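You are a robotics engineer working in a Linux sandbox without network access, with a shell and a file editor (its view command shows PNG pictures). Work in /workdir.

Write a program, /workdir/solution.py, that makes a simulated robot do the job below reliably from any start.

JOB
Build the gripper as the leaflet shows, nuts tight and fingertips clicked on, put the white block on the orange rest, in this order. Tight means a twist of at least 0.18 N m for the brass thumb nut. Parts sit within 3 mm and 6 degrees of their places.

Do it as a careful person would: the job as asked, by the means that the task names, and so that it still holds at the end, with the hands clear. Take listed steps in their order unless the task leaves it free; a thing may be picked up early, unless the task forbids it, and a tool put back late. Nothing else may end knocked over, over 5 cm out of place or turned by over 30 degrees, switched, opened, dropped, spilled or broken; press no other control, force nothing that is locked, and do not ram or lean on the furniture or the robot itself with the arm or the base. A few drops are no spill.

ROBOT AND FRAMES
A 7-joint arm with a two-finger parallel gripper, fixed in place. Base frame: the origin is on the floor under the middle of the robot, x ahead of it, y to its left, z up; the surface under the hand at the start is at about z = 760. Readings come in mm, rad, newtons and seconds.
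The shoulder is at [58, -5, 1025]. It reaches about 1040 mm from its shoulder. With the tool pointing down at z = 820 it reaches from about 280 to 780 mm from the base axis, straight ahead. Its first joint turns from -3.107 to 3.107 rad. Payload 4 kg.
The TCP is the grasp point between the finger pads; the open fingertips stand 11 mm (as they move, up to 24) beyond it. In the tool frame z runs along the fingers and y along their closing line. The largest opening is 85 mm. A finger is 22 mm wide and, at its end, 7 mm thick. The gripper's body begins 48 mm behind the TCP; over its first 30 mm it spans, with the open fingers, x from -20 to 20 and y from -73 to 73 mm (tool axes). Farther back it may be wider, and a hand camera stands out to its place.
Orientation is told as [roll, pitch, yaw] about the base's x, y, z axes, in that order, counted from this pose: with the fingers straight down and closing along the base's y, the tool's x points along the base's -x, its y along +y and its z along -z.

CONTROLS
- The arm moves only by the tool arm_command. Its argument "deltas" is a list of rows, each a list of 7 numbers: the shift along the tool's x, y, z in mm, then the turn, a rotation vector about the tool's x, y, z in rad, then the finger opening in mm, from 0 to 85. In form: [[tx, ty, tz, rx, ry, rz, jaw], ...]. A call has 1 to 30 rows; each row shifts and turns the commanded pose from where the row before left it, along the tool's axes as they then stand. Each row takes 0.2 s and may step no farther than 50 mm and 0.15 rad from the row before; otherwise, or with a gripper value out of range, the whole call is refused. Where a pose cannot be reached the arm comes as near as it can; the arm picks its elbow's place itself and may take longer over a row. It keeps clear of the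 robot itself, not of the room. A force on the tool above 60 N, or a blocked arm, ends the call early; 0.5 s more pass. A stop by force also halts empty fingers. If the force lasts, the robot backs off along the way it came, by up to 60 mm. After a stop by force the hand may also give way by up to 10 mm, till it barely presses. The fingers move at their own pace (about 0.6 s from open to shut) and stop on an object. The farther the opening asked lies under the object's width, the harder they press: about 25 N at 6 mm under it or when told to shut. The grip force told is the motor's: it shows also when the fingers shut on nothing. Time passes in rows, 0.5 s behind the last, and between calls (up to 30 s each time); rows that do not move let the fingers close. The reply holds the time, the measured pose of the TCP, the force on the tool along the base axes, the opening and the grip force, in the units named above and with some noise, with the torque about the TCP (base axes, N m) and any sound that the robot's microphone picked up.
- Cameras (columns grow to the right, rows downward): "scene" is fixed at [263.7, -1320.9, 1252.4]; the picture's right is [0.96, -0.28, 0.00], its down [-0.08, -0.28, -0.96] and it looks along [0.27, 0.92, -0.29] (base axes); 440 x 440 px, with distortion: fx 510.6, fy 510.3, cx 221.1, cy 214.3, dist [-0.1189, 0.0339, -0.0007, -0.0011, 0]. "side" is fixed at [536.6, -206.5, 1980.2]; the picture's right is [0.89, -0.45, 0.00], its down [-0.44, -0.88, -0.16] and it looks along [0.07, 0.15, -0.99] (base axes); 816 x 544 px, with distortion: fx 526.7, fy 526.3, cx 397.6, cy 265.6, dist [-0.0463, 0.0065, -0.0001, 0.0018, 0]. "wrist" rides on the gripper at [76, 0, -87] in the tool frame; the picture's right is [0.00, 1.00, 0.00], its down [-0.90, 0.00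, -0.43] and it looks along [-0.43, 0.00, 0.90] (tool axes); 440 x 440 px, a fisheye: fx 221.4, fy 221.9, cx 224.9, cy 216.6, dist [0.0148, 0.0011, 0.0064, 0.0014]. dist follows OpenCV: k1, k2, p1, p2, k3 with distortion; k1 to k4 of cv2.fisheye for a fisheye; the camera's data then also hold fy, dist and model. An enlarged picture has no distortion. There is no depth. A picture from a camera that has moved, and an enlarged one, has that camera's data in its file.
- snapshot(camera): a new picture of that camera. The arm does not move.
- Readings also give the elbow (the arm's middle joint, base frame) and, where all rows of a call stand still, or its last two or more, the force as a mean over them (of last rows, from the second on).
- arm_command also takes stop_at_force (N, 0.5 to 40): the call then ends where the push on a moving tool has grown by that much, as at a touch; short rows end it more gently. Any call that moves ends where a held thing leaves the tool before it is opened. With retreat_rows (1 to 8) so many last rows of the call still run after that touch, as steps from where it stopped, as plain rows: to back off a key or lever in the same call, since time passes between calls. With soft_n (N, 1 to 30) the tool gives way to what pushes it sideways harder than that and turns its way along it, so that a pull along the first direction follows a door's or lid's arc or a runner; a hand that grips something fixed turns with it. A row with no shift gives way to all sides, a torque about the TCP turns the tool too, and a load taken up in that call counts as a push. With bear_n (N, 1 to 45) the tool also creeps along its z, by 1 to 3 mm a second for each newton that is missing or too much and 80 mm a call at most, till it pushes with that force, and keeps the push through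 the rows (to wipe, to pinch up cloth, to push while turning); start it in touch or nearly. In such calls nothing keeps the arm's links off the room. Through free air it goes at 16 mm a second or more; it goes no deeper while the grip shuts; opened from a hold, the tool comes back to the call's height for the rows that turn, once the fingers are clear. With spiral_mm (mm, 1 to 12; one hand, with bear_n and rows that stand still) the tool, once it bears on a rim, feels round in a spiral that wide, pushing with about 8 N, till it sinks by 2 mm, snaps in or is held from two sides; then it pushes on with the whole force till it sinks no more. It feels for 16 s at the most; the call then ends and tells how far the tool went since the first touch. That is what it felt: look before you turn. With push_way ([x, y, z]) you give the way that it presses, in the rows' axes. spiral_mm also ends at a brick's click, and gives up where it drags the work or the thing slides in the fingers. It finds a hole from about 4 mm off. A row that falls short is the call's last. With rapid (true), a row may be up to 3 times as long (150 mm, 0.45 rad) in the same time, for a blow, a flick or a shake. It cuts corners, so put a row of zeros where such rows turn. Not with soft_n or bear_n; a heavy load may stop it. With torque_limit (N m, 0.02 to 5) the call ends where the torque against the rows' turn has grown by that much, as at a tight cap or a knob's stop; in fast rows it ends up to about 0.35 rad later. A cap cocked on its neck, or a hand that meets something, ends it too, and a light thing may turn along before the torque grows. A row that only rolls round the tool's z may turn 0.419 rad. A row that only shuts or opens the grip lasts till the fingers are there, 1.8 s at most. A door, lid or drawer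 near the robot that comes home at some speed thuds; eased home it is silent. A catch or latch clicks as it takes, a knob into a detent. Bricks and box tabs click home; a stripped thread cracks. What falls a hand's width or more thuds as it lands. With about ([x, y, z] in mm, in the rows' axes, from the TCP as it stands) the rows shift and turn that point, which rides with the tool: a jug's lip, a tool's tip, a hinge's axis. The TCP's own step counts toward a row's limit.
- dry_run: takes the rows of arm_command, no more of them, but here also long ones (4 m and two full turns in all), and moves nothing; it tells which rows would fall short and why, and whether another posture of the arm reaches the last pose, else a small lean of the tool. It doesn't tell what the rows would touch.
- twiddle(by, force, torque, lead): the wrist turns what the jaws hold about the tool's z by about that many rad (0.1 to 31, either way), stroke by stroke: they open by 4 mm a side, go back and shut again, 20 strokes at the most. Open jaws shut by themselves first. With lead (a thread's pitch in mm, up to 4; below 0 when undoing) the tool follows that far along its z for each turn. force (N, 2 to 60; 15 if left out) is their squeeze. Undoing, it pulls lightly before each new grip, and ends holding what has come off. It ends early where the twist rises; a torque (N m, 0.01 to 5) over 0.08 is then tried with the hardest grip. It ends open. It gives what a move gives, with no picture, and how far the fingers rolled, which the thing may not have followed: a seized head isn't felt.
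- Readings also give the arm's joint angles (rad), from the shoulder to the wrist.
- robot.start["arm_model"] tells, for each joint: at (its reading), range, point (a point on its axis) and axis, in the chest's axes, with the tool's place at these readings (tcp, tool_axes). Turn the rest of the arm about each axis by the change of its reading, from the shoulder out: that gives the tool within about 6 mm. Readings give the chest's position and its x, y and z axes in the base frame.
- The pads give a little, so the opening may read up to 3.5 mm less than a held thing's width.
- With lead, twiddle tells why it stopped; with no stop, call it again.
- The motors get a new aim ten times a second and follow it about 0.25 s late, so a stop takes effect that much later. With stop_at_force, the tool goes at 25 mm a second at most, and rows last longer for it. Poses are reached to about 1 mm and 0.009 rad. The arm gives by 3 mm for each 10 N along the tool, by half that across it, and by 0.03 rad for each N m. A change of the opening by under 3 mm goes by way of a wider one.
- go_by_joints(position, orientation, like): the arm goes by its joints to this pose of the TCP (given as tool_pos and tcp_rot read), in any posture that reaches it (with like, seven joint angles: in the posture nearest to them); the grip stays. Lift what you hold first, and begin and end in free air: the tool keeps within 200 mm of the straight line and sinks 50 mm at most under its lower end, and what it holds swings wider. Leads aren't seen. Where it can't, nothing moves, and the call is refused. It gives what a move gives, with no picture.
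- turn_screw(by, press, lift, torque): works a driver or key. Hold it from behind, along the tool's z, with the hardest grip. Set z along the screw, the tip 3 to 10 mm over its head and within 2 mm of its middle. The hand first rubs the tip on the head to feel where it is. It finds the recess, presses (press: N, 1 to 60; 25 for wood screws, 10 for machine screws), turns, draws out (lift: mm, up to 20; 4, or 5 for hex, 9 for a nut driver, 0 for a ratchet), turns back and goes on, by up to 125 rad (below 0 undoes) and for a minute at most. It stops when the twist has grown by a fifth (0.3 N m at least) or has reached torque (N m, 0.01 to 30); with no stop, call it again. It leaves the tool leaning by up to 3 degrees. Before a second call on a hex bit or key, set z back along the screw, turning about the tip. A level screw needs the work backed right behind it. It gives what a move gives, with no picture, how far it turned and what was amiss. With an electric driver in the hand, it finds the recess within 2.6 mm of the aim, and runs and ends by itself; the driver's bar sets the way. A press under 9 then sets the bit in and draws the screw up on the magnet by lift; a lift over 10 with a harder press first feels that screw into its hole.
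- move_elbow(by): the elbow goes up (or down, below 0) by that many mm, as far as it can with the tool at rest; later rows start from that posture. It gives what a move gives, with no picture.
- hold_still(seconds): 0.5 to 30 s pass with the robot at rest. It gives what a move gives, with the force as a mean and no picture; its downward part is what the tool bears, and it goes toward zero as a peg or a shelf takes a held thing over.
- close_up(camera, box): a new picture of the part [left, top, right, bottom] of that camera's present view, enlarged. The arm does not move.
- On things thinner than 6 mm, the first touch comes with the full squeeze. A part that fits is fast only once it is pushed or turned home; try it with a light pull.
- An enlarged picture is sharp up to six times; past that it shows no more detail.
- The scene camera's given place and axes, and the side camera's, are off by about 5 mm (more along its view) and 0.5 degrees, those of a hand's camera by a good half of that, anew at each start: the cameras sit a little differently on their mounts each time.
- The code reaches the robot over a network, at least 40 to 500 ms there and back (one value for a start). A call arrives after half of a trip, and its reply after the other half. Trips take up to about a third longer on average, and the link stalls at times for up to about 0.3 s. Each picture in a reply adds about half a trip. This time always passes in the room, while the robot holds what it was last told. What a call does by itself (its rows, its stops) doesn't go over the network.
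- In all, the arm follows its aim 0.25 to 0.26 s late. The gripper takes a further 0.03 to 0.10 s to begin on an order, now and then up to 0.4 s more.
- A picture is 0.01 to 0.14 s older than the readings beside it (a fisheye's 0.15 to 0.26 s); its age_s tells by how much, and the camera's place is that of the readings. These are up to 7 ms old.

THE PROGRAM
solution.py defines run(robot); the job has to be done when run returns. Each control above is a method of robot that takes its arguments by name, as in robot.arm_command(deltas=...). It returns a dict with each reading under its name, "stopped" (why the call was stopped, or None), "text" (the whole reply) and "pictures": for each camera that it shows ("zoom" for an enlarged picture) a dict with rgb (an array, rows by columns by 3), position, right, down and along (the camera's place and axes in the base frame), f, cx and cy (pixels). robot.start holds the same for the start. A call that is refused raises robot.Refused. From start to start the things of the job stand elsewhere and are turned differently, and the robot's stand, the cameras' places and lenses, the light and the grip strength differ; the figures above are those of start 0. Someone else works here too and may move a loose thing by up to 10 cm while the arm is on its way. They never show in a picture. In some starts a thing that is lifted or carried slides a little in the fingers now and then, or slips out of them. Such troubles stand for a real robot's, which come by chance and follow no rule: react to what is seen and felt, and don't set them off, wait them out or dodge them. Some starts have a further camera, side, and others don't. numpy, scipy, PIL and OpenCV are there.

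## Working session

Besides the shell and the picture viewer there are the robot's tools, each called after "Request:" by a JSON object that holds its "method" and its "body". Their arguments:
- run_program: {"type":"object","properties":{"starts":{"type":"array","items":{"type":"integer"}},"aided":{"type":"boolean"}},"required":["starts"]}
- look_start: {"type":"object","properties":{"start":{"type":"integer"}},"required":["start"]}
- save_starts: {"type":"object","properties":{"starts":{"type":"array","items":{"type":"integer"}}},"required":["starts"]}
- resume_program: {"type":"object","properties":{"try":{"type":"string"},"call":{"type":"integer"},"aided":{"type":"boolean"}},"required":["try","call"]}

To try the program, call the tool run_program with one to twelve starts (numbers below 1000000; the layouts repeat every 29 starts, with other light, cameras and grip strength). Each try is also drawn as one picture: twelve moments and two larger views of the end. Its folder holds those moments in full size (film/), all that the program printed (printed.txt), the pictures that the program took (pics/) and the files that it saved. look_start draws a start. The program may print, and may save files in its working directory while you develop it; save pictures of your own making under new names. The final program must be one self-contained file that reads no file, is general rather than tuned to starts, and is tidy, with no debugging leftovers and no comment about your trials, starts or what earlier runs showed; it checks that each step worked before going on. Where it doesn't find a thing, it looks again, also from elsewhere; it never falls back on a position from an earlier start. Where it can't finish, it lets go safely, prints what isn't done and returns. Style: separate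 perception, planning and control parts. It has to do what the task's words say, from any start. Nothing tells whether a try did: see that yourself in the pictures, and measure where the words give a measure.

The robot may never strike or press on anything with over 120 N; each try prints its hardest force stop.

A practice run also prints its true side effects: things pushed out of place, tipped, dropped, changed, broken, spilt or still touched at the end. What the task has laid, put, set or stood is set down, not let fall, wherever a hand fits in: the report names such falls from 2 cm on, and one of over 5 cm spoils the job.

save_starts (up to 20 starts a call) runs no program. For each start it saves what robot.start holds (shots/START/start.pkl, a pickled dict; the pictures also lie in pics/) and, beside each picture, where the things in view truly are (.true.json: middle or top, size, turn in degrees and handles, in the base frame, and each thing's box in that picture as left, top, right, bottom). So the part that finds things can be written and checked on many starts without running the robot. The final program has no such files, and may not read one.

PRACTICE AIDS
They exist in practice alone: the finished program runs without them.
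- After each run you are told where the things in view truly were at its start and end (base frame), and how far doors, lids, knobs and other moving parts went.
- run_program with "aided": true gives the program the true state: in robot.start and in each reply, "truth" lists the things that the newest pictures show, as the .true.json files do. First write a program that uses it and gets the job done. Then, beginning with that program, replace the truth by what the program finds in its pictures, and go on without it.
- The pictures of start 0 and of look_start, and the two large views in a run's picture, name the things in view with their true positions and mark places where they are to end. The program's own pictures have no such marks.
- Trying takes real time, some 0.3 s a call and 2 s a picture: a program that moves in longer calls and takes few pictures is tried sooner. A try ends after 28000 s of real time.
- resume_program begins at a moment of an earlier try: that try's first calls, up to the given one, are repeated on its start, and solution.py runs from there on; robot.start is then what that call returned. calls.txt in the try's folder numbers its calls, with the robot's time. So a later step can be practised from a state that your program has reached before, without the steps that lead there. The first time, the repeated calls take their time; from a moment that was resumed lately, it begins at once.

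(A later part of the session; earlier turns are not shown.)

```bash
cd /workdir && ls && wc -l src/* && cat mk && ls v | head -80
```

```text
__pycache__
dev.py
mk
pics
py
runs
shots
solution.py
src
start0
v
    83 src/base.py
    18 src/draw.py
   114 src/s00_head.py
   162 src/s10_solid.py
   228 src/s15_shapes.py
   166 src/s20_view.py
   131 src/s25_bench.py
   409 src/s30_find.py
    50 src/s40_state.py
   124 src/s50_reach.py
   206 src/s55_grasp.py
   145 src/s70_arm.py
   220 src/s75_scout.py
   243 src/s80_build.py
    10 src/s90_run.py
  2309 total
#!/bin/bash
# mk script.py : aided dev solution = lib + script ;  mk : final solution
cd /workdir
if [ -z "$1" ]; then cat src/s[0-9][0-9]_*.py > solution.py
else (cat src/s[0-9][0-9]_*.py; echo; echo "import pickle,sys,os,time"; cat src/draw.py "$@") > solution.py; fi
python -m py_compile solution.py && wc -l solution.py
NONUT
_lib.py
a.png
a1.py
a2.py
a3.py
a4.py
b.png
b1.py
b2.py
b3.py
b4.py
b5.py
ba.py
c1.py
c2.py
c27.npy
c3.py
collect.py
d1.py
data.py
e1.py
e2.py
fj.py
fj2.py
fp.py
g.py
h1.py
jig.pkl
jig2.pkl
jr.py
lay.py
leaf.png
leaf1.png
leaf2.png
leaf3.png
leaf4.png
leaf5.png
leaf6.png
log.py
p0.png
p1.png
p2.png
p3.png
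p4.png
p5.png
p6.png
pfit.py
poses_a.pkl
poses_b.pkl
rect.py
resume.txt
side0.png
side1.png
sight1.pkl
sight10.pkl
sight11.pkl
sight12.pkl
sight15.pkl
sight17.pkl
sight2.pkl
sight24.pkl
sight3.pkl
sight6.pkl
sight7.pkl
sight8.pkl
st.py
t1.png
t1.py
t10.png
t11.png
t12.png
t15.png
t17.png
t2.png
t2.py
t24.png
t3.png
t3.py
t4.py
```

```bash
cd /workdir && cat src/s00_head* src/s15_shapes* src/s40_state* src/s90_run*
```

```text
"""Builds the gripper of the leaflet on its jig and lays the white block on the orange rest.

The file has five parts: geometry helpers, the shapes of the parts, perception (fitting those
shapes to the hand camera's pictures), planning (reach, clearance, grasps) and control.
Lengths are in mm, angles in rad, poses are 4 x 4 matrices in the base frame.
"""
import itertools
from collections import namedtuple
from functools import cached_property, lru_cache, partial

import cv2
import numpy as np
from scipy.linalg import block_diag
from scipy.spatial import cKDTree
from scipy.spatial.transform import Rotation

# ======================================================================================
# Geometry helpers
# ======================================================================================

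X, Y, Z = np.eye(3)
DEG = np.pi / 180


def turn(vector):
    """Rotation matrix of a rotation vector."""
    return cv2.Rodrigues(np.asarray(vector, float))[0]


def turn_vector(rotation):
    """Rotation vector of a rotation matrix."""
    return Rotation.from_matrix(rotation[:3, :3]).as_rotvec()


def pose(place=(0, 0, 0), rotation=None):
    out = np.eye(4)
    out[:3, 3] = place
    if rotation is not None:
        out[:3, :3] = rotation
    return out


def flat_pose(x, y, z, yaw=0.0):
    return pose((x, y, z), turn(Z * yaw))


def inverse(frame):
    return pose(-frame[:3, :3].T @ frame[:3, 3], frame[:3, :3].T)


def apply(frame, points):
    return np.asarray(points, float) @ frame[:3, :3].T + frame[:3, 3]


def shifted(frame, offset):
    """The frame moved by an offset that is given in base axes."""
    return pose(frame[:3, 3] + offset, frame[:3, :3])


def turned_about(frame, vector, pivot):
    """The frame turned by a rotation vector (base axes) about a point."""
    rotation = turn(vector)
    return pose(pivot + rotation @ (frame[:3, 3] - pivot), rotation @ frame[:3, :3])


def nearest_on_path(path, point):
    """The pose on a path of straight legs that is nearest to a point."""
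    poses = []
    for start, end in zip(path, path[1:]):
        leg = end[:3, 3] - start[:3, 3]
        share = np.clip((point - start[:3, 3]) @ leg / max(leg @ leg, 1e-9), 0, 1)
        poses.append(start @ pose(share * leg @ start[:3, :3], turn(share * turn_vector(inverse(start) @ end))))
    return min(poses, key=lambda frame: length(frame[:3, 3] - point))


def length(vector):
    return float(np.linalg.norm(vector))


def dot(a, b):
    return np.sum(a * b, axis=-1)


def unit(vector):
    vector = np.asarray(vector, float)
    return vector / np.maximum(np.linalg.norm(vector, axis=-1, keepdims=True), 1e-9)


def wrap(angle):
    return (angle + np.pi) % (2 * np.pi) - np.pi


def heading(vector):
    return float(np.arctan2(vector[1], vector[0]))


def angle_between(a, b):
    return float(np.arccos(np.clip(unit(a) @ unit(b), -1, 1)))


def shortest_turn(a, b):
    """Rotation vector that brings direction a to direction b."""
    axis = np.cross(a, b)
    if length(axis) < 1e-9:
        axis = np.cross(a, X if abs(unit(a)[0]) < 0.9 else Y)
    return unit(axis) * angle_between(a, b)


def axes_along(z_axis, x_hint):
    """Right-handed axes with the given z and with x as near to the hint as can be."""
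    z_axis = unit(z_axis)
    y_axis = unit(np.cross(z_axis, x_hint))
    return np.column_stack([np.cross(y_axis, z_axis), y_axis, z_axis])


ARM_LENGTH, ARM_ANGLE = 55.0, 40 * DEG
GEAR_AXIS, LINK_AXIS, STUD, TAB = (-73.0, 18.0), (-41.0, 9.0), (-121.0, 37.0), (57.0, 29.0)
KNUCKLE = (GEAR_AXIS[0] + ARM_LENGTH * np.cos(ARM_ANGLE), GEAR_AXIS[1] + ARM_LENGTH * np.sin(ARM_ANGLE))
PLATE_Z, ARM_Z, FINGER_Z, DECK_Z, STUD_TOP = 40.0, 52.0, 60.0, 68.0, 85.0
TABLE_Z, GROOVE_Z, THREAD_LENGTH, TIGHT = 760.0, 11.1, 6.5, 0.26
REST_MIDDLE, REST_SIZE = np.array([82.0, 0.0, DECK_Z]), (122.0, 30.8)


def jig_shape():
    """The empty jig: origin under its middle, x toward the orange rest."""
    jig = Solid(spacing=2.5, voxel=1.0)
    jig.prism(rectangle(-144.8, 145.2, -75, 75), 0, 8, top=0.5, bottom=0, walls=0)
    jig.rim(rectangle(-138.5, -72, -71.7, -60.3), 8, 1)
    half = [(-29, 18.2), (-58.5, 49)] + arc(-128, 44, 5, 90, 180)
    jig.prism(half + mirrored(half), PLATE_Z - 3, PLATE_Z, [rectangle(-103.8, -62.2, 7.35, 28.65)], walls=0)
    jig.prism(rectangle(21.2, 143, -15.4, 15.4), DECK_Z - 4, DECK_Z, top=0.7)
    for side in (1, -1):
        jig.pin(STUD[0], side * STUD[1], 3, PLATE_Z, STUD_TOP, 1.2, 2.0)
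        jig.pin(TAB[0], side * TAB[1], 7, 8, FINGER_Z)
        for x, y in (GEAR_AXIS, LINK_AXIS):
            if (x, y * side) != GEAR_AXIS:
                jig.pin(x, side * y, 5.1, PLATE_Z, ARM_Z).pin(x, side * y, 3, ARM_Z, 65, 3, 1.6)
            along_arm = flat_pose(x, side * y, 0, side * ARM_ANGLE)

            def across(y0, y1):
                corners = at_height(rectangle(49.6, 60, *sorted((y0, y1))), 0)
                return [tuple(corner[:2]) for corner in apply(along_arm, corners)]

            jig.prism(across(-11.2, 11.2), 8, ARM_Z, top=0.4, bottom=0.4, walls=0.6)
            for ear in (1, -1):
                jig.prism(across(ear * 6.5, ear * 11.2), ARM_Z, 58.2, top=0.3, bottom=0, walls=0,
                          upper=across(ear * 10.8, ear * 11.6))
    return jig.done()


def servo_shape():
    body = rectangle(-29.8, 9.8, -9.8, 9.8)
    servo = Solid().prism(body, 0, 36, bottom=1).rim(body, 9.1, 0).rim(body, 20.3, 0)
    servo.prism(rectangle(-36.9, -29.8, -9, 9), 26, 28.5).prism(rectangle(9.8, 17, -9, 9), 26, 28.5)
    return servo.pin(0, 0, 5.5, 36, 38.2).pin(0, 0, 2.95, 38.2, 45.7, 1.7, 1.8).done()


def gear_arm_shape(teeth):
    root = 15.4
    angle = neck = np.degrees(np.arcsin(6.5 / root))
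    outline = arc(ARM_LENGTH, 0, 6.5, -90, 90)
    for tooth in teeth:
        flank = [(15.34, -1.4, 0), (17.8, -1.07, 0), (19.73, -0.43, 0), (19.73, 0.43, 0), (17.8, 1.07, 0)]
        outline += arc(0, 0, root, angle, tooth - 5.2)[:-1]
        outline += [tuple(corner[:2]) for corner in apply(flat_pose(0, 0, 0, tooth * DEG), flank)]
        angle = tooth + 5.2
    outline += arc(0, 0, root, angle, 360 - neck)
    arm = Solid().prism(outline, 0, 8, [circle(0, 0, 3.35)], bottom=0.5, walls=0.4)
    return arm.pin(ARM_LENGTH, 0, 3, 8, 21, 3, 1.6).done()


def link_shape():
    link = Solid().prism(arc(ARM_LENGTH, 0, 6.5, -90, 90) + arc(0, 0, 6.5, 90, 270), 0, 8, [circle(0, 0, 3.45)])
    return link.pin(ARM_LENGTH, 0, 3, 8, 21, 3, 1.6).done()


def finger_shape(side):
    outline = (arc(0, 0, 7.5, 74.3, 254.3) + [(29, -16), (64, -31.85)]
               + arc(97.7, -24.35, 7.5, -90, 90) + [(67.4, -16.85), (34.2, -1.7)])
    finger = Solid().prism(outline if side > 0 else mirrored(outline), 0, 7.8,
                           [circle(0, 0, 3.55), circle(32, -9 * side, 3.55)])
    y = -24.35 * side
    tab = rectangle(80.8, 94.9, y - 2.8, y + 2.8)
    finger.prism(tab, 7.8, 15, top=0.5, bottom=0)
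    return finger.prism(tab, 15, 16.8, bottom=0, walls=0, upper=rectangle(82, 93.7, y - 2.1, y + 2.1)).done()


def spacer_shape():
    return Solid(spacing=1.0).prism(circle(0, 0, 8), 0.2, 19.8, [circle(0, 0, 3.45)], bottom=1).done()


def cover_shape():
    half = arc(34.9, 12.7, 5, 0, 76) + [(3, 26), (-37.5, 26)] + arc(-48, 37, 10.5, 0, 180)
    holes = [circle(x, y * side, radius) for side in (1, -1)
             for x, y, radius in ((-48, 37, 3.5), (0, 18, 3.8), (32, 9, 3.8))]
    return Solid(spacing=2.0).prism(half + mirrored(half), 0.1, 7.9, holes, bottom=1).done()


def nut_shape():
    bore = [circle(0, 0, 3.35)]
    nut = Solid(spacing=1.0).prism(circle(0, 0, 12.78), 4, 15, bore, bottom=1)
    return nut.prism(circle(0, 0, 7), 0, 4, bore, top=0, bottom=1).done()


def fingertip_shape():
    return Solid(spacing=1.0).prism(rectangle(-15, 15, -10.85, 10.85), 0.1, 16.9, bottom=1).done()


def block_shape():
    return Solid(spacing=2.5).prism(rectangle(-58.5, 58.5, -12, 12), 0, 16).done()


def slab_shape(length_x, length_y, height):
    """A board or box that lies on the table."""
    outline = rectangle(-length_x / 2, length_x / 2, -length_y / 2, length_y / 2)
    return Solid(spacing=5.0, voxel=2.0).prism(outline, 0, height, bottom=0, walls=0).done()


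# Two opposite faces by which a part can be held. The frame lies midway between them, with y along
# the closing line; the faces reach half_x and half_z from there.
Pinch = namedtuple("Pinch", "frame width half_x half_z cost", defaults=[0.0])
LENGTHWISE, FLATWISE = turn(Z * np.pi / 2), turn(X * np.pi / 2)


class Kind:
    """A sort of part: its shape and colour, how it can be held, and the turns that leave it the same."""

    def __init__(self, name, solid, colour, pinches, spins=1, flips=False, topples=False, rights_itself=0.0,
                 squeeze=16.0):
        self.name, self.solid, self.colour, self.pinches, self.squeeze = name, solid, colour, pinches, squeeze
        self.is_round, self.topples, self.rights_itself = spins > 2, topples, rights_itself
        self.twins = np.array([turn(Z * 2 * np.pi * spin / spins) @ turn(X * np.pi * flip)
                               for flip in range(1 + flips) for spin in range(spins)])

    def is_usual(self, up):
        """Whether it is common for the part to lie with this direction of its own pointing up."""
        return up[2] > 0.55 or (self.topples and up[2] > -0.35)

    def twin_frames(self, frame):
        centre = self.solid.centre
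        if self.is_round and abs(frame[2, 2]) < 0.999:
            frame = pose(frame[:3, 3], axes_along(frame[:3, 2], Z))
        return np.array([frame @ pose(centre - twin @ centre, twin) for twin in self.twins])


BY_THE_PIN = [Pinch(flat_pose(ARM_LENGTH, 0, 13.5, yaw * DEG), 6, 2.5, 4.5, 1.3) for yaw in range(0, 180, 30)]


def gear_arm(name, teeth):
    pinches = [Pinch(pose((35, 0, 4)), 13, 20, 4), Pinch(pose((30, 0, 4), FLATWISE), 8, 20, 6.5, 0.5)]
    return Kind(name, gear_arm_shape(teeth), "grey", pinches + BY_THE_PIN, rights_itself=40 * DEG)


def finger(name, side):
    bends = np.array([(0, 0, 3.9), (31.6, -8.9 * side, 3.9), (65.7, -24.35 * side, 3.9), (97.7, -24.35 * side, 3.9)])
    pinches = [Pinch(flat_pose(*(start + end) / 2, heading(end - start)), 15, length(end - start) / 2, 3.9, cost)
               for start, end, cost in zip(bends, bends[1:], (0.0, 0.3, 1.0))]
    tab = (87.85, -24.35 * side, 11.5)
    pinches += [Pinch(pose(tab), 5.6, 7, 3.5, 1.4), Pinch(pose(tab, LENGTHWISE), 14.1, 2.8, 3.5, 1.5)]
    return Kind(name, finger_shape(side), "grey", pinches, rights_itself=40 * DEG)


JIG, MAT = jig_shape(), slab_shape(270, 210, 10)
SERVO = Kind("servo", servo_shape(), "dark",
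             [Pinch(pose((-10, 0, 18)), 19.6, 19.8, 18), Pinch(pose((-10, 0, 13), LENGTHWISE), 39.6, 9.8, 13, 0.2),
              Pinch(pose((-10, 0, 27.2), LENGTHWISE), 53.9, 9, 1.3, 0.6),
              Pinch(pose((-10, 0, 32.5), LENGTHWISE), 39.6, 9.8, 3.5, 0.4)], topples=True)
DRIVEN_ARM = gear_arm("gear arm with seven teeth", range(170, 291, 20))
IDLE_ARM = gear_arm("gear arm with six teeth", range(80, 181, 20))
LINK = Kind("link", link_shape(), "grey",
            [Pinch(pose((27.5, 0, 4)), 13, 27.5, 4), Pinch(pose((27.5, 0, 4), LENGTHWISE), 68, 2.5, 4, 0.8)]
            + BY_THE_PIN, topples=True, rights_itself=38 * DEG)
LEFT_FINGER, RIGHT_FINGER = finger("left finger", 1), finger("right finger", -1)
SPACER = Kind("spacer", spacer_shape(), "white", [Pinch(pose((0, 0, 10)), 16, 2.5, 9.8)],
              spins=24, flips=True, topples=True, rights_itself=12 * DEG)
COVER = Kind("cover", cover_shape(), "red",
             [Pinch(pose((-17, 0, 4)), 52, 20, 3.9)]
             + [Pinch(pose((-48, side * 34, 4), LENGTHWISE), 21, 6, 3.9, 1.3) for side in (1, -1)], flips=True)
NUT = Kind("thumb nut", nut_shape(), "brass", [Pinch(pose((0, 0, 9.5)), 25.5, 3.5, 5.5)],
           spins=24, topples=True, rights_itself=12 * DEG)
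FINGERTIP = Kind("fingertip", fingertip_shape(), "blue",
                 [Pinch(pose((0, 0, 8.5)), 21.7, 15, 8.4), Pinch(pose((0, 0, 8.5), LENGTHWISE), 30, 10.8, 8.4, 0.1)],
                 spins=2, topples=True, rights_itself=25 * DEG)
BLOCK = Kind("white block", block_shape(), "white", [Pinch(pose((0, 0, 8)), 24, 58, 8)], spins=2, flips=True,
             squeeze=4.5)

# The job in its order: each part with its place in the jig's frame, and how far it slides down between guides.
Step = namedtuple("Step", "kind seat travel")
STEPS = [Step(SERVO, flat_pose(*GEAR_AXIS, 14), 26),
         Step(DRIVEN_ARM, flat_pose(*GEAR_AXIS, ARM_Z, ARM_ANGLE), 8),
         Step(IDLE_ARM, flat_pose(GEAR_AXIS[0], -GEAR_AXIS[1], ARM_Z, -ARM_ANGLE), 13),
         *(Step(LINK, flat_pose(LINK_AXIS[0], side * LINK_AXIS[1], ARM_Z, side * ARM_ANGLE), 13) for side in (1, -1)),
         Step(LEFT_FINGER, flat_pose(*KNUCKLE, FINGER_Z), 13),
         Step(RIGHT_FINGER, flat_pose(KNUCKLE[0], -KNUCKLE[1], FINGER_Z), 13),
         *(Step(SPACER, flat_pose(STUD[0], side * STUD[1], PLATE_Z), 45) for side in (1, -1)),
         Step(COVER, flat_pose(GEAR_AXIS[0], 0, FINGER_Z), 25),
         *(Step(NUT, flat_pose(STUD[0], side * STUD[1], DECK_Z), 17) for side in (1, -1)),
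         *(Step(FINGERTIP, flat_pose(TAB[0], side * TAB[1], DECK_Z), 9) for side in (1, -1)),
         Step(BLOCK, pose(REST_MIDDLE), 17)]
KINDS = list(dict.fromkeys(step.kind for step in STEPS))


# The robot's own hand

WRIST_LENGTH, UPPER_ARM, FOREARM = 309.5, 421.0, 314.0
CAMERA_IN_TOOL = pose((76.2, 0, -85.5), axes_along((-0.43, 0, 0.903), Y))
DOWN = np.diag([-1.0, 1.0, -1.0])
PAD_WIDTH, PAD_LENGTH, WIDEST = 22.0, 37.5, 85.0


def tip_reach(opening):
    """How far the fingertips stand beyond the TCP."""
    return np.sqrt(57.15 ** 2 - (opening / 2 - 5.5) ** 2) - 32.95


def hand_boxes(opening, closed_to=None):
    """The hand as boxes (low corner, high corner) in the tool frame; the first two are the pads.

    With closed_to, the pads' boxes reach as far down as the pads come on their way to that width.
    """
    half, tip = opening / 2, tip_reach(opening)
    lowest = tip if closed_to is None else max(tip, tip_reach(closed_to))
    one_side = [((-11, half, tip - PAD_LENGTH), (11, half + 7, lowest)),
                ((-11, half + 7, tip - PAD_LENGTH), (11, half + 13, tip - 6)),
                ((-14, half, tip - 55), (14, half + 30, tip - PAD_LENGTH)),
                ((-20, min(half, 12), -95), (20, max(63, half + 32), tip - 55))]
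    boxes = []
    for (x0, y0, z0), (x1, y1, z1) in one_side:
        boxes += [((x0, y0, z0), (x1, y1, z1)), ((x0, -y1, z0), (x1, -y0, z1))]
    boxes += [((-20, -40, -97), (20, 40, -48)), ((-40, -40, -WRIST_LENGTH - 45), (40, 40, -97)),
              ((40, -15, -122), (98, 15, -80)), ((35, -49, -166), (78, 49, -126)), ((-55, -18, -124), (-30, 18, -79))]
    return np.array(boxes, float)


@lru_cache(maxsize=None)
def hand_shape(opening):
    """What of the hand can stand in the hand camera's way (opening in whole mm)."""
    hand = Solid(spacing=50.0, voxel=1.0)
    for low, high in hand_boxes(opening)[:9] + [[-1.5], [1.5]]:
        hand.prism(rectangle(low[0], high[0], low[1], high[1]), max(low[2], -70), high[2], walls=0)
    return hand.done()



class Bench:
    """What is known of the work place: the jig, what is seated on it, and the loose parts as last seen."""

    def __init__(self):
        self.ground, self.jig = Ground(TABLE_Z), None
        self.seated, self.glimpsed, self.examined = [], [], []

    def assembly(self):
        """The jig and the seated parts, as (solid, frame)."""
        return ([] if self.jig is None else [(JIG, self.jig)]) + [(part.kind.solid, part.frame) for part in self.seated]

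    def things(self, but=None):
        loose = [(part.kind.solid, part.frame) for part in self.glimpsed + self.examined if part is not but]
        return self.assembly() + loose

    def cartons(self):
        return [(solid, frame) for solid, frame in self.ground.slabs if solid is not MAT]

    def unseated_kinds(self):
        return list(dict.fromkeys(step.kind for step in STEPS[len(self.seated):]))

    def forget(self, part):
        self.glimpsed = [other for other in self.glimpsed if other is not part]
        self.examined = [other for other in self.examined if other is not part]

    def note_glimpses(self, sightings):
        self.glimpsed = [sighting for sighting in distinct(self.glimpsed + sightings)
                         if not any(overlap(sighting, other) for other in self.examined)]

    def note_examined(self, part):
        for other in self.glimpsed + self.examined:
            if overlap(part, other):
                self.forget(other)
        self.examined.append(part)

    def neighbours(self, part, within):
        """The parts next to one that have only been glimpsed."""
        tree = cKDTree(apply(part.frame, part.kind.solid.corners)[:, :2])
        return [other for other in self.glimpsed
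                if tree.query(apply(other.frame, other.kind.solid.skin)[::10, :2])[0].min() < within]

    def open_ground(self, scan):
        """The cells of a scan in which neither the jig nor a carton shows."""
        mask = np.ones(scan.known.shape, np.uint8)
        for solid, frame in self.assembly() + self.cartons():
            cells = scan.flattened(apply(frame, solid.corners))
            cv2.fillConvexPoly(mask, cv2.convexHull(np.clip(cells, -3000, 3000).astype(np.int32)), 0)
        return mask > 0


def run(robot):
    builder = Builder(robot)
    try:
        builder.prepare()
        builder.build()
    except Setback as setback:
        print(f"Stopped: {setback}")
    builder.arm.move([builder.pilot.airspace().raised(builder.arm.aim, 1000)])
```

```bash
cd /workdir && cat src/s70_arm* src/s75_scout*
```

```text
# ======================================================================================
# Control: the arm and its camera
# ======================================================================================

class Setback(Exception):
    """A step did not work out; the caller may try it another way."""


class Unreachable(Setback):
    """The arm refused to go to a pose, and has not moved."""


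class Arm:
    """Moves the tool, and keeps track of the pose that it was last told to take."""

    def __init__(self, robot):
        self.robot, self.reading = robot, robot.start
        self.reach = Reach(robot.start)
        self.aim, self.jaw = self.pose, WIDEST

    @property
    def pose(self):
        return pose(self.reading["tool_pos"], Rotation.from_euler("xyz", self.reading["tcp_rot"]).as_matrix() @ DOWN)

    @property
    def width(self):
        return self.reading["width"]

    @property
    def joints(self):
        return np.array(self.reading["joint angles"], float)

    @property
    def is_gripping(self):
        return self.reading["grip_force"] > 3.5 and self.width > 2

    def mean_force(self):
        return np.array(self.call("arm_command", deltas=self.still_rows(2))["mean force"], float)

    def call(self, control, **arguments):
        self.reading = getattr(self.robot, control)(**arguments)
        return self.reading

    def rows(self, path, step=45.0, angle_step=0.14):
        rows, here = [], self.aim
        for goal in path:
            shift, spin = goal[:3, 3] - here[:3, 3], turn_vector(here[:3, :3].T @ goal[:3, :3])
            count = int(max(length(shift) / step, length(spin) / angle_step)) + 1
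            for done in range(count):
                axes = here[:3, :3] @ turn(spin * done / count)
                rows.append([*map(float, np.r_[axes.T @ shift, spin] / count), float(self.jaw)])
            here = goal
        return rows

    def still_rows(self, count):
        return [[0.0] * 6 + [float(self.jaw)]] * count

    def can_follow(self, path):
        rows = self.rows(path, 1000, 1.5)[:30]
        try:
            return "would fall short" not in self.robot.dry_run(deltas=rows)
        except self.robot.Refused:
            return False

    def follow(self, path, step=45.0, pause=0, **options):
        """Goes along the poses; tells whether it came to their end."""
        rows = self.rows(path, step) + self.still_rows(pause)
        for first in range(0, len(rows), 30):
            reply = self.call("arm_command", deltas=rows[first:first + 30], **options)
            if reply["stopped"] or any("out of reach" in key for key in reply):
                start = self.aim
                self.rest()
                if "as much as was asked" in (reply["stopped"] or ""):
                    self.aim = nearest_on_path([start, *path], self.aim[:3, 3])
                return False
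        self.aim = path[-1]
        return True

    def move(self, path, step=45.0, pause=0):
        if not self.follow(path, step, pause):
            raise Setback("the arm did not get where it was sent")

    def rest(self):
        """Lets the arm come to rest, and counts further moves from where it then stands."""
        self.call("hold_still", seconds=0.5)
        self.aim = self.pose

    def set_jaw(self, opening):
        self.jaw = float(np.clip(opening, 0, WIDEST))
        self.call("arm_command", deltas=self.still_rows(1))

    def twiddle(self):
        """Turns a nut on for a while, and ends with the fingers open."""
        reply = self.call("twiddle", by=31, force=15, torque=TIGHT, lead=1.0)
        self.jaw = self.width
        self.rest()
        return reply

    def swing_to(self, goal):
        """Goes through free air by the joints, into the posture with the elbow up."""
        angles = Rotation.from_matrix(goal[:3, :3] @ DOWN).as_euler("xyz")
        try:
            reply = self.call("go_by_joints", position=goal[:3, 3].tolist(), orientation=angles.tolist(),
                              like=self.reach.joints(goal).tolist())
        except self.robot.Refused as refusal:
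            raise Unreachable(f"the arm cannot go there ({refusal})") from refusal
        self.aim = goal
        if reply["stopped"]:
            self.rest()
            raise Setback("the arm was stopped on its way")


class Camera:
    """The hand camera."""

    def __init__(self, arm):
        self.arm, self.lens = arm, arm.robot.start["pictures"]["wrist"]
        self.mount = np.eye(4)
        self._seats = [inverse(arm.pose) @ camera_pose(self.lens)]

    @property
    def seat(self):
        """The camera's told pose in the tool's frame, averaged over all readings."""
        seats = np.array(self._seats)
        return pose(seats[:, :3, 3].mean(0), Rotation.from_matrix(seats[:, :3, :3]).mean().as_matrix())

    def zoom(self, target, radius, blockers=()):
        """An enlarged picture of a ball round the target."""
        local = apply(inverse(self.arm.pose @ self.seat @ self.mount), target)
        ring = local + np.array(circle(0, 0, radius)) @ axes_along(local, X)[:, :2].T
        slopes = ring[:, :2] / np.maximum(ring[:, 2:], 0.3 * length(local))
        middle, half = (slopes.max(0) + slopes.min(0)) / 2, max(np.ptp(slopes, axis=0).max() / 2, 0.16)
        window = np.c_[middle + rectangle(-half, half, -half, half), np.ones(4)]
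        corners = lens_pixels(self.lens, apply(camera_pose(self.lens), window))
        size = np.array(self.lens["rgb"].shape[1::-1])
        low = np.clip([corners[[0, 3], 0].max(), corners[:2, 1].max()], 0, size - 40)
        high = np.clip([corners[1:3, 0].min(), corners[2:, 1].min()], low + 40, size)
        picture = self.arm.robot.close_up(camera="wrist", box=np.rint(np.r_[low, high]).astype(int).tolist())
        view = View(picture["pictures"]["zoom"], self.mount, blockers)
        view.coarsen(target, 0.3)
        self._seats.append(inverse(self.arm.pose) @ view.told)
        view.tool = view.told @ inverse(self.seat)
        view.blockers.append((hand_shape(int(round(self.arm.width))), view.tool))
        return view


class Pilot:
    """Flies the hand over the bench."""

    def __init__(self, arm, bench):
        self.arm, self.bench = arm, bench

    def airspace(self):
        return Airspace(self.arm.reach, self.bench.ground.table_z, self.bench.things() + self.bench.cartons())

    def body(self, load=None):
        """Points of the hand, and of what it holds, in the tool's frame."""
        hand = [box_lattice(hand_boxes(opening)).reshape(-1, 3) for opening in (self.arm.jaw, self.arm.width)]
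        return np.vstack(hand + ([] if load is None else [apply(load.in_tool, load.kind.solid.corners)]))

    def go(self, goal, load=None):
        arm = self.arm
        first, last = self.airspace().route(arm.aim, arm.joints, goal, self.body(load))
        if not np.allclose(first, arm.aim):
            arm.move([first])
        arm.swing_to(last)
        if np.allclose(last, goal):
            arm.move([goal], pause=1)
        elif not arm.follow([goal], step=5.0, pause=2, stop_at_force=6):
            arm.move([last], step=10.0)
            raise Setback("the hand met something on its way down")

    def go_to_see(self, target, seen_at, yaw):
        """Brings the hand to where it has a point at a given place before it, with nothing in between."""
        airspace, body = self.airspace(), self.body()
        screens = self.bench.assembly() + self.bench.cartons()
        ring = target + at_height(circle(0, 0, 12), 8)

        def hidden_share(tool):
            eye = apply(tool, CAMERA_IN_TOOL[:3, 3])
            return max((solid.hides(apply(inverse(frame), ring), apply(inverse(frame), eye)).mean()
                        for solid, frame in screens), default=0.0)

        for farther in (0, 25, 60):
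            tools = [tool for tool in self.arm.reach.viewpoints(target, seen_at + farther * Z, yaw)[:120]
                     if airspace.headroom(tool, body) > 8]
            for tool in sorted(tools[:40], key=lambda tool: round(3 * hidden_share(tool)))[:9:4]:
                try:
                    return self.go(tool)
                except Unreachable:
                    continue
        raise Setback("there is no place to look from")


class Scout:
    """Takes the pictures, and keeps what is known of the bench up to date."""

    FAR, NEAR = (60, 0, 290), ((90, -45, 105), (15, 45, 90))
    TILES = ((-160, -90), (-480, -90), (-480, 150), (-160, 150), (160, 150), (480, 150), (480, -90), (160, -90))
    # Looks at the jig: the point in its frame, where that is before the hand, the hand's turn, the picture's radius.
    JIG_LOOKS = (((-60, 0, 50), (90, 0, 110), -100, 110), ((-60, 0, 50), (0, 0, 85), -100, 80),
                 ((50, 0, 60), (10, 0, 100), 0, 100), ((50, 0, 60), (100, 0, 90), 100, 100),
                 ((-60, 0, 50), (0, 0, 85), 100, 80))

    def __init__(self, pilot):
        self.pilot, self.arm, self.bench = pilot, pilot.arm, pilot.bench
        self.camera = Camera(self.arm)

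    def picture(self, target, radius):
        return self.camera.zoom(target, radius, self.bench.assembly() + self.bench.cartons())

    def look(self, target, seen_at, yaw, radius):
        self.pilot.go_to_see(target, np.array(seen_at, float), yaw)
        return self.picture(target, radius)

    def places_for_jig(self):
        """Where the first pictures show something like the orange rest, then places all round the front."""
        rests = [entry for picture in self.arm.robot.start["pictures"].values()
                 for entry in orange_rests(picture["rgb"], partial(lens_pixels, picture), TABLE_Z)]
        for _, frame in sorted(rests, key=lambda entry: entry[0])[:4]:
            yield frame[:3, 3]
        for azimuth in (0, 30, -30, 60, -60):
            yield np.r_[(self.arm.reach.shoulder + turn(Z * azimuth * DEG) @ X * 460)[:2], TABLE_Z + DECK_Z]

    def find_jig(self):
        for place in self.places_for_jig():
            view = self.look(place, (40, 0, 250), self.arm.reach.easy_yaw(place), 200)
            for _, rest in orange_rests(view.rgb, view.project, TABLE_Z)[:2]:
                grade, jig = fit_jig_roughly([view], rest)
                if grade > 0.25 and self.measure_jig(jig):
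                    return
        raise Setback("the jig was not found")

    def measure_jig(self, jig):
        """Measures the jig's pose and the camera's mount; tells whether the jig is really there."""
        views, easy_yaw = [], self.arm.reach.easy_yaw(jig[:3, 3])
        for point, seen_at, spin, radius in self.JIG_LOOKS:
            self.pilot.go_to_see(apply(jig, point), np.array(seen_at, float), easy_yaw + spin * DEG)
            views.append(self.picture(apply(jig, point), radius))
        mount, jig = calibrate(views, *guess_mount(views, jig), hold_height=False)
        if support(views, JIG, jig) < 0.4:
            return False
        self.bench.jig = jig
        jig[2, 3] = self.bench.ground.table_z = self.felt_height(apply(jig, REST_MIDDLE)) - DECK_Z
        self.camera.mount, self.bench.jig = calibrate(views, mount, jig, hold_height=True)
        return True

    def felt_height(self, point):
        """The height of a surface near a point, by a light touch with the shut fingers."""
        self.arm.set_jaw(0)
        above = pose(point + Z * (tip_reach(0) + 7), turn(Z * self.arm.reach.easy_yaw(point)) @ DOWN)
        self.pilot.go(above)
        missed = self.arm.follow([shifted(above, -14 * Z)], step=1.0, stop_at_force=3)
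        height = point[2] if missed else self.arm.pose[2, 3] - tip_reach(0)
        self.arm.move([shifted(above, 20 * Z)])
        return height

    def overview(self, place):
        self.arm.jaw = WIDEST
        place = np.r_[place[:2], self.bench.ground.table_z]
        return self.look(place, self.FAR, heading(self.bench.jig[:3, 1]) + np.pi, 195)

    def glimpse(self, views, anyhow=False):
        """Renews what is known of the loose parts in wide pictures."""
        bench = self.bench
        kinds = [kind for kind in bench.unseated_kinds() if anyhow or kind is not BLOCK]
        for part in bench.glimpsed + bench.examined:
            if part.kind in kinds and any(view.shows(view.project(part.frame[:3, 3]), 40) for view in views):
                bench.forget(part)
        for view in views:
            scan = Scan(view, view.ground_point(bench.ground.table_z + 12), 250)
            bench.note_glimpses(find_parts(scan, kinds, bench.ground, bench.open_ground(scan), anyhow))

    def survey(self, anyhow=False):
        """Looks over the whole work area."""
        bench = self.bench
        views = [self.overview(apply(bench.jig, (x, y, 0))) for x, y in self.TILES]
        if not any(solid is MAT for solid, _ in bench.ground.slabs):
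            bench.ground.slabs += find_mats(views, bench.jig)
        if not any(part.kind is BLOCK for part in bench.examined):
            self.seek_block(views)
        self.glimpse(views, anyhow)

    def seek_block(self, views):
        """Follows up what looks like the white block in wide pictures, and notes the box that it lies on."""
        ground, found = self.bench.ground, []
        glimpses = [sighting for sighting in (find_block(view, ground.table_z) for view in views) if sighting]
        for glimpse in sorted(distinct(glimpses), key=lambda sighting: -sighting.grade)[:3]:
            middle = middle_of(BLOCK, glimpse.frame)
            yaw = self.arm.reach.easy_yaw(middle)
            wide = self.look(middle, (70, -50, 190), yaw, 150)
            glimpse = find_block(wide, ground.table_z)
            if glimpse:
                pair = [wide, self.look(middle_of(BLOCK, glimpse.frame), (0, 50, 120), yaw, 85)]
                frame = fit_pose(pair, BLOCK.solid, glimpse.frame, 8, springs=level_springs(False), rounds=14)
                found.append((judged(pair, BLOCK, frame), wide))
                if found[-1][0].grade > 0.7:
                    break
        if found:
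            block, wide = max(found, key=lambda entry: entry[0].grade)
            if block.grade > 0.5:
                self.bench.note_examined(block)
                if block.frame[2, 3] > ground.table_z + 20 and not self.bench.cartons():
                    ground.slabs.append(find_carton(wide, block.frame, ground.table_z))

    def examine(self, glimpse, anyhow=False):
        """Looks closely at a glimpsed part, from two sides."""
        kinds = [kind for kind in self.bench.unseated_kinds()
                 if kind is glimpse.kind or kind.colour == glimpse.kind.colour == "grey"]
        if not kinds:
            return self.bench.forget(glimpse)
        middle, radius = middle_of(glimpse.kind, glimpse.frame), max(kind.solid.radius for kind in kinds) + 20
        yaw = self.arm.reach.easy_yaw(middle)
        yaw += wrap(2 * (heading(glimpse.frame[:3, 0]) - yaw)) / 2 * (glimpse.kind.colour == "grey")
        self.arm.jaw = WIDEST
        try:
            views = [self.look(middle, seen_at, yaw, radius) for seen_at in self.NEAR]
        finally:
            self.bench.forget(glimpse)
        part = identify(views, kinds, middle, self.bench.ground, anyhow)
        if part.grade > 0.38:
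            self.bench.note_examined(part)

    def locate(self, kind):
        """A loose part of a kind, seen closely enough to take it, with its neighbours seen closely too."""
        bench = self.bench
        for search, anyhow in enumerate((False, False, True)):
            if search:
                self.survey(anyhow)
            while not any(part.kind is kind for part in bench.examined):
                leads = [glimpse for glimpse in bench.glimpsed
                         if glimpse.kind is kind or glimpse.kind.colour == kind.colour == "grey"]
                if not leads:
                    break
                self.examine(max(leads, key=lambda lead: lead.grade + (lead.kind is kind)), anyhow)
            for part in sorted(bench.examined, key=lambda part: -part.grade):
                if part.kind is kind:
                    for neighbour in bench.neighbours(part, 35):
                        if any(neighbour is glimpse for glimpse in bench.glimpsed):
                            self.examine(neighbour, anyhow)
                    if any(part is other for other in bench.examined):
                        return part
        raise Setback(f"no {kind.name} was found")

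    def confirm(self, part):
        """How a part's pose has to be corrected, by a picture from where the hand now is."""
        middle = middle_of(part.kind, part.frame)
        view = self.picture(middle, part.kind.solid.radius + 12)
        springs = np.diag([3, 3, 300] + [3e6, 3e6, 1e3])
        seen = judged([view], part.kind, fit_pose([view], part.kind.solid, part.frame, 2.5, springs=springs))
        if seen.grade < 0.3 or length(middle_of(part.kind, seen.frame) - middle) > 3:
            raise Setback("it is no longer where it was seen")
        return seen.frame @ inverse(part.frame)

    def in_hand(self, load):
        """The load, with its pose in the tool's frame as a picture shows it."""
        kind = load.kind
        view = self.picture(middle_of(kind, self.arm.pose @ load.in_tool), kind.solid.radius + 10)
        return load._replace(in_tool=inverse(view.tool) @ find_in_hand(view, kind, view.tool @ load.in_tool).frame)

    def inspect(self, kind, seat):
        """The sighting of a part that should lie on its seat."""
        view = self.picture(middle_of(kind, seat), kind.solid.radius + 15)
        return judged([view], kind, fit_pose([view], kind.solid, seat, 2.5, springs=level_springs(True)))
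```

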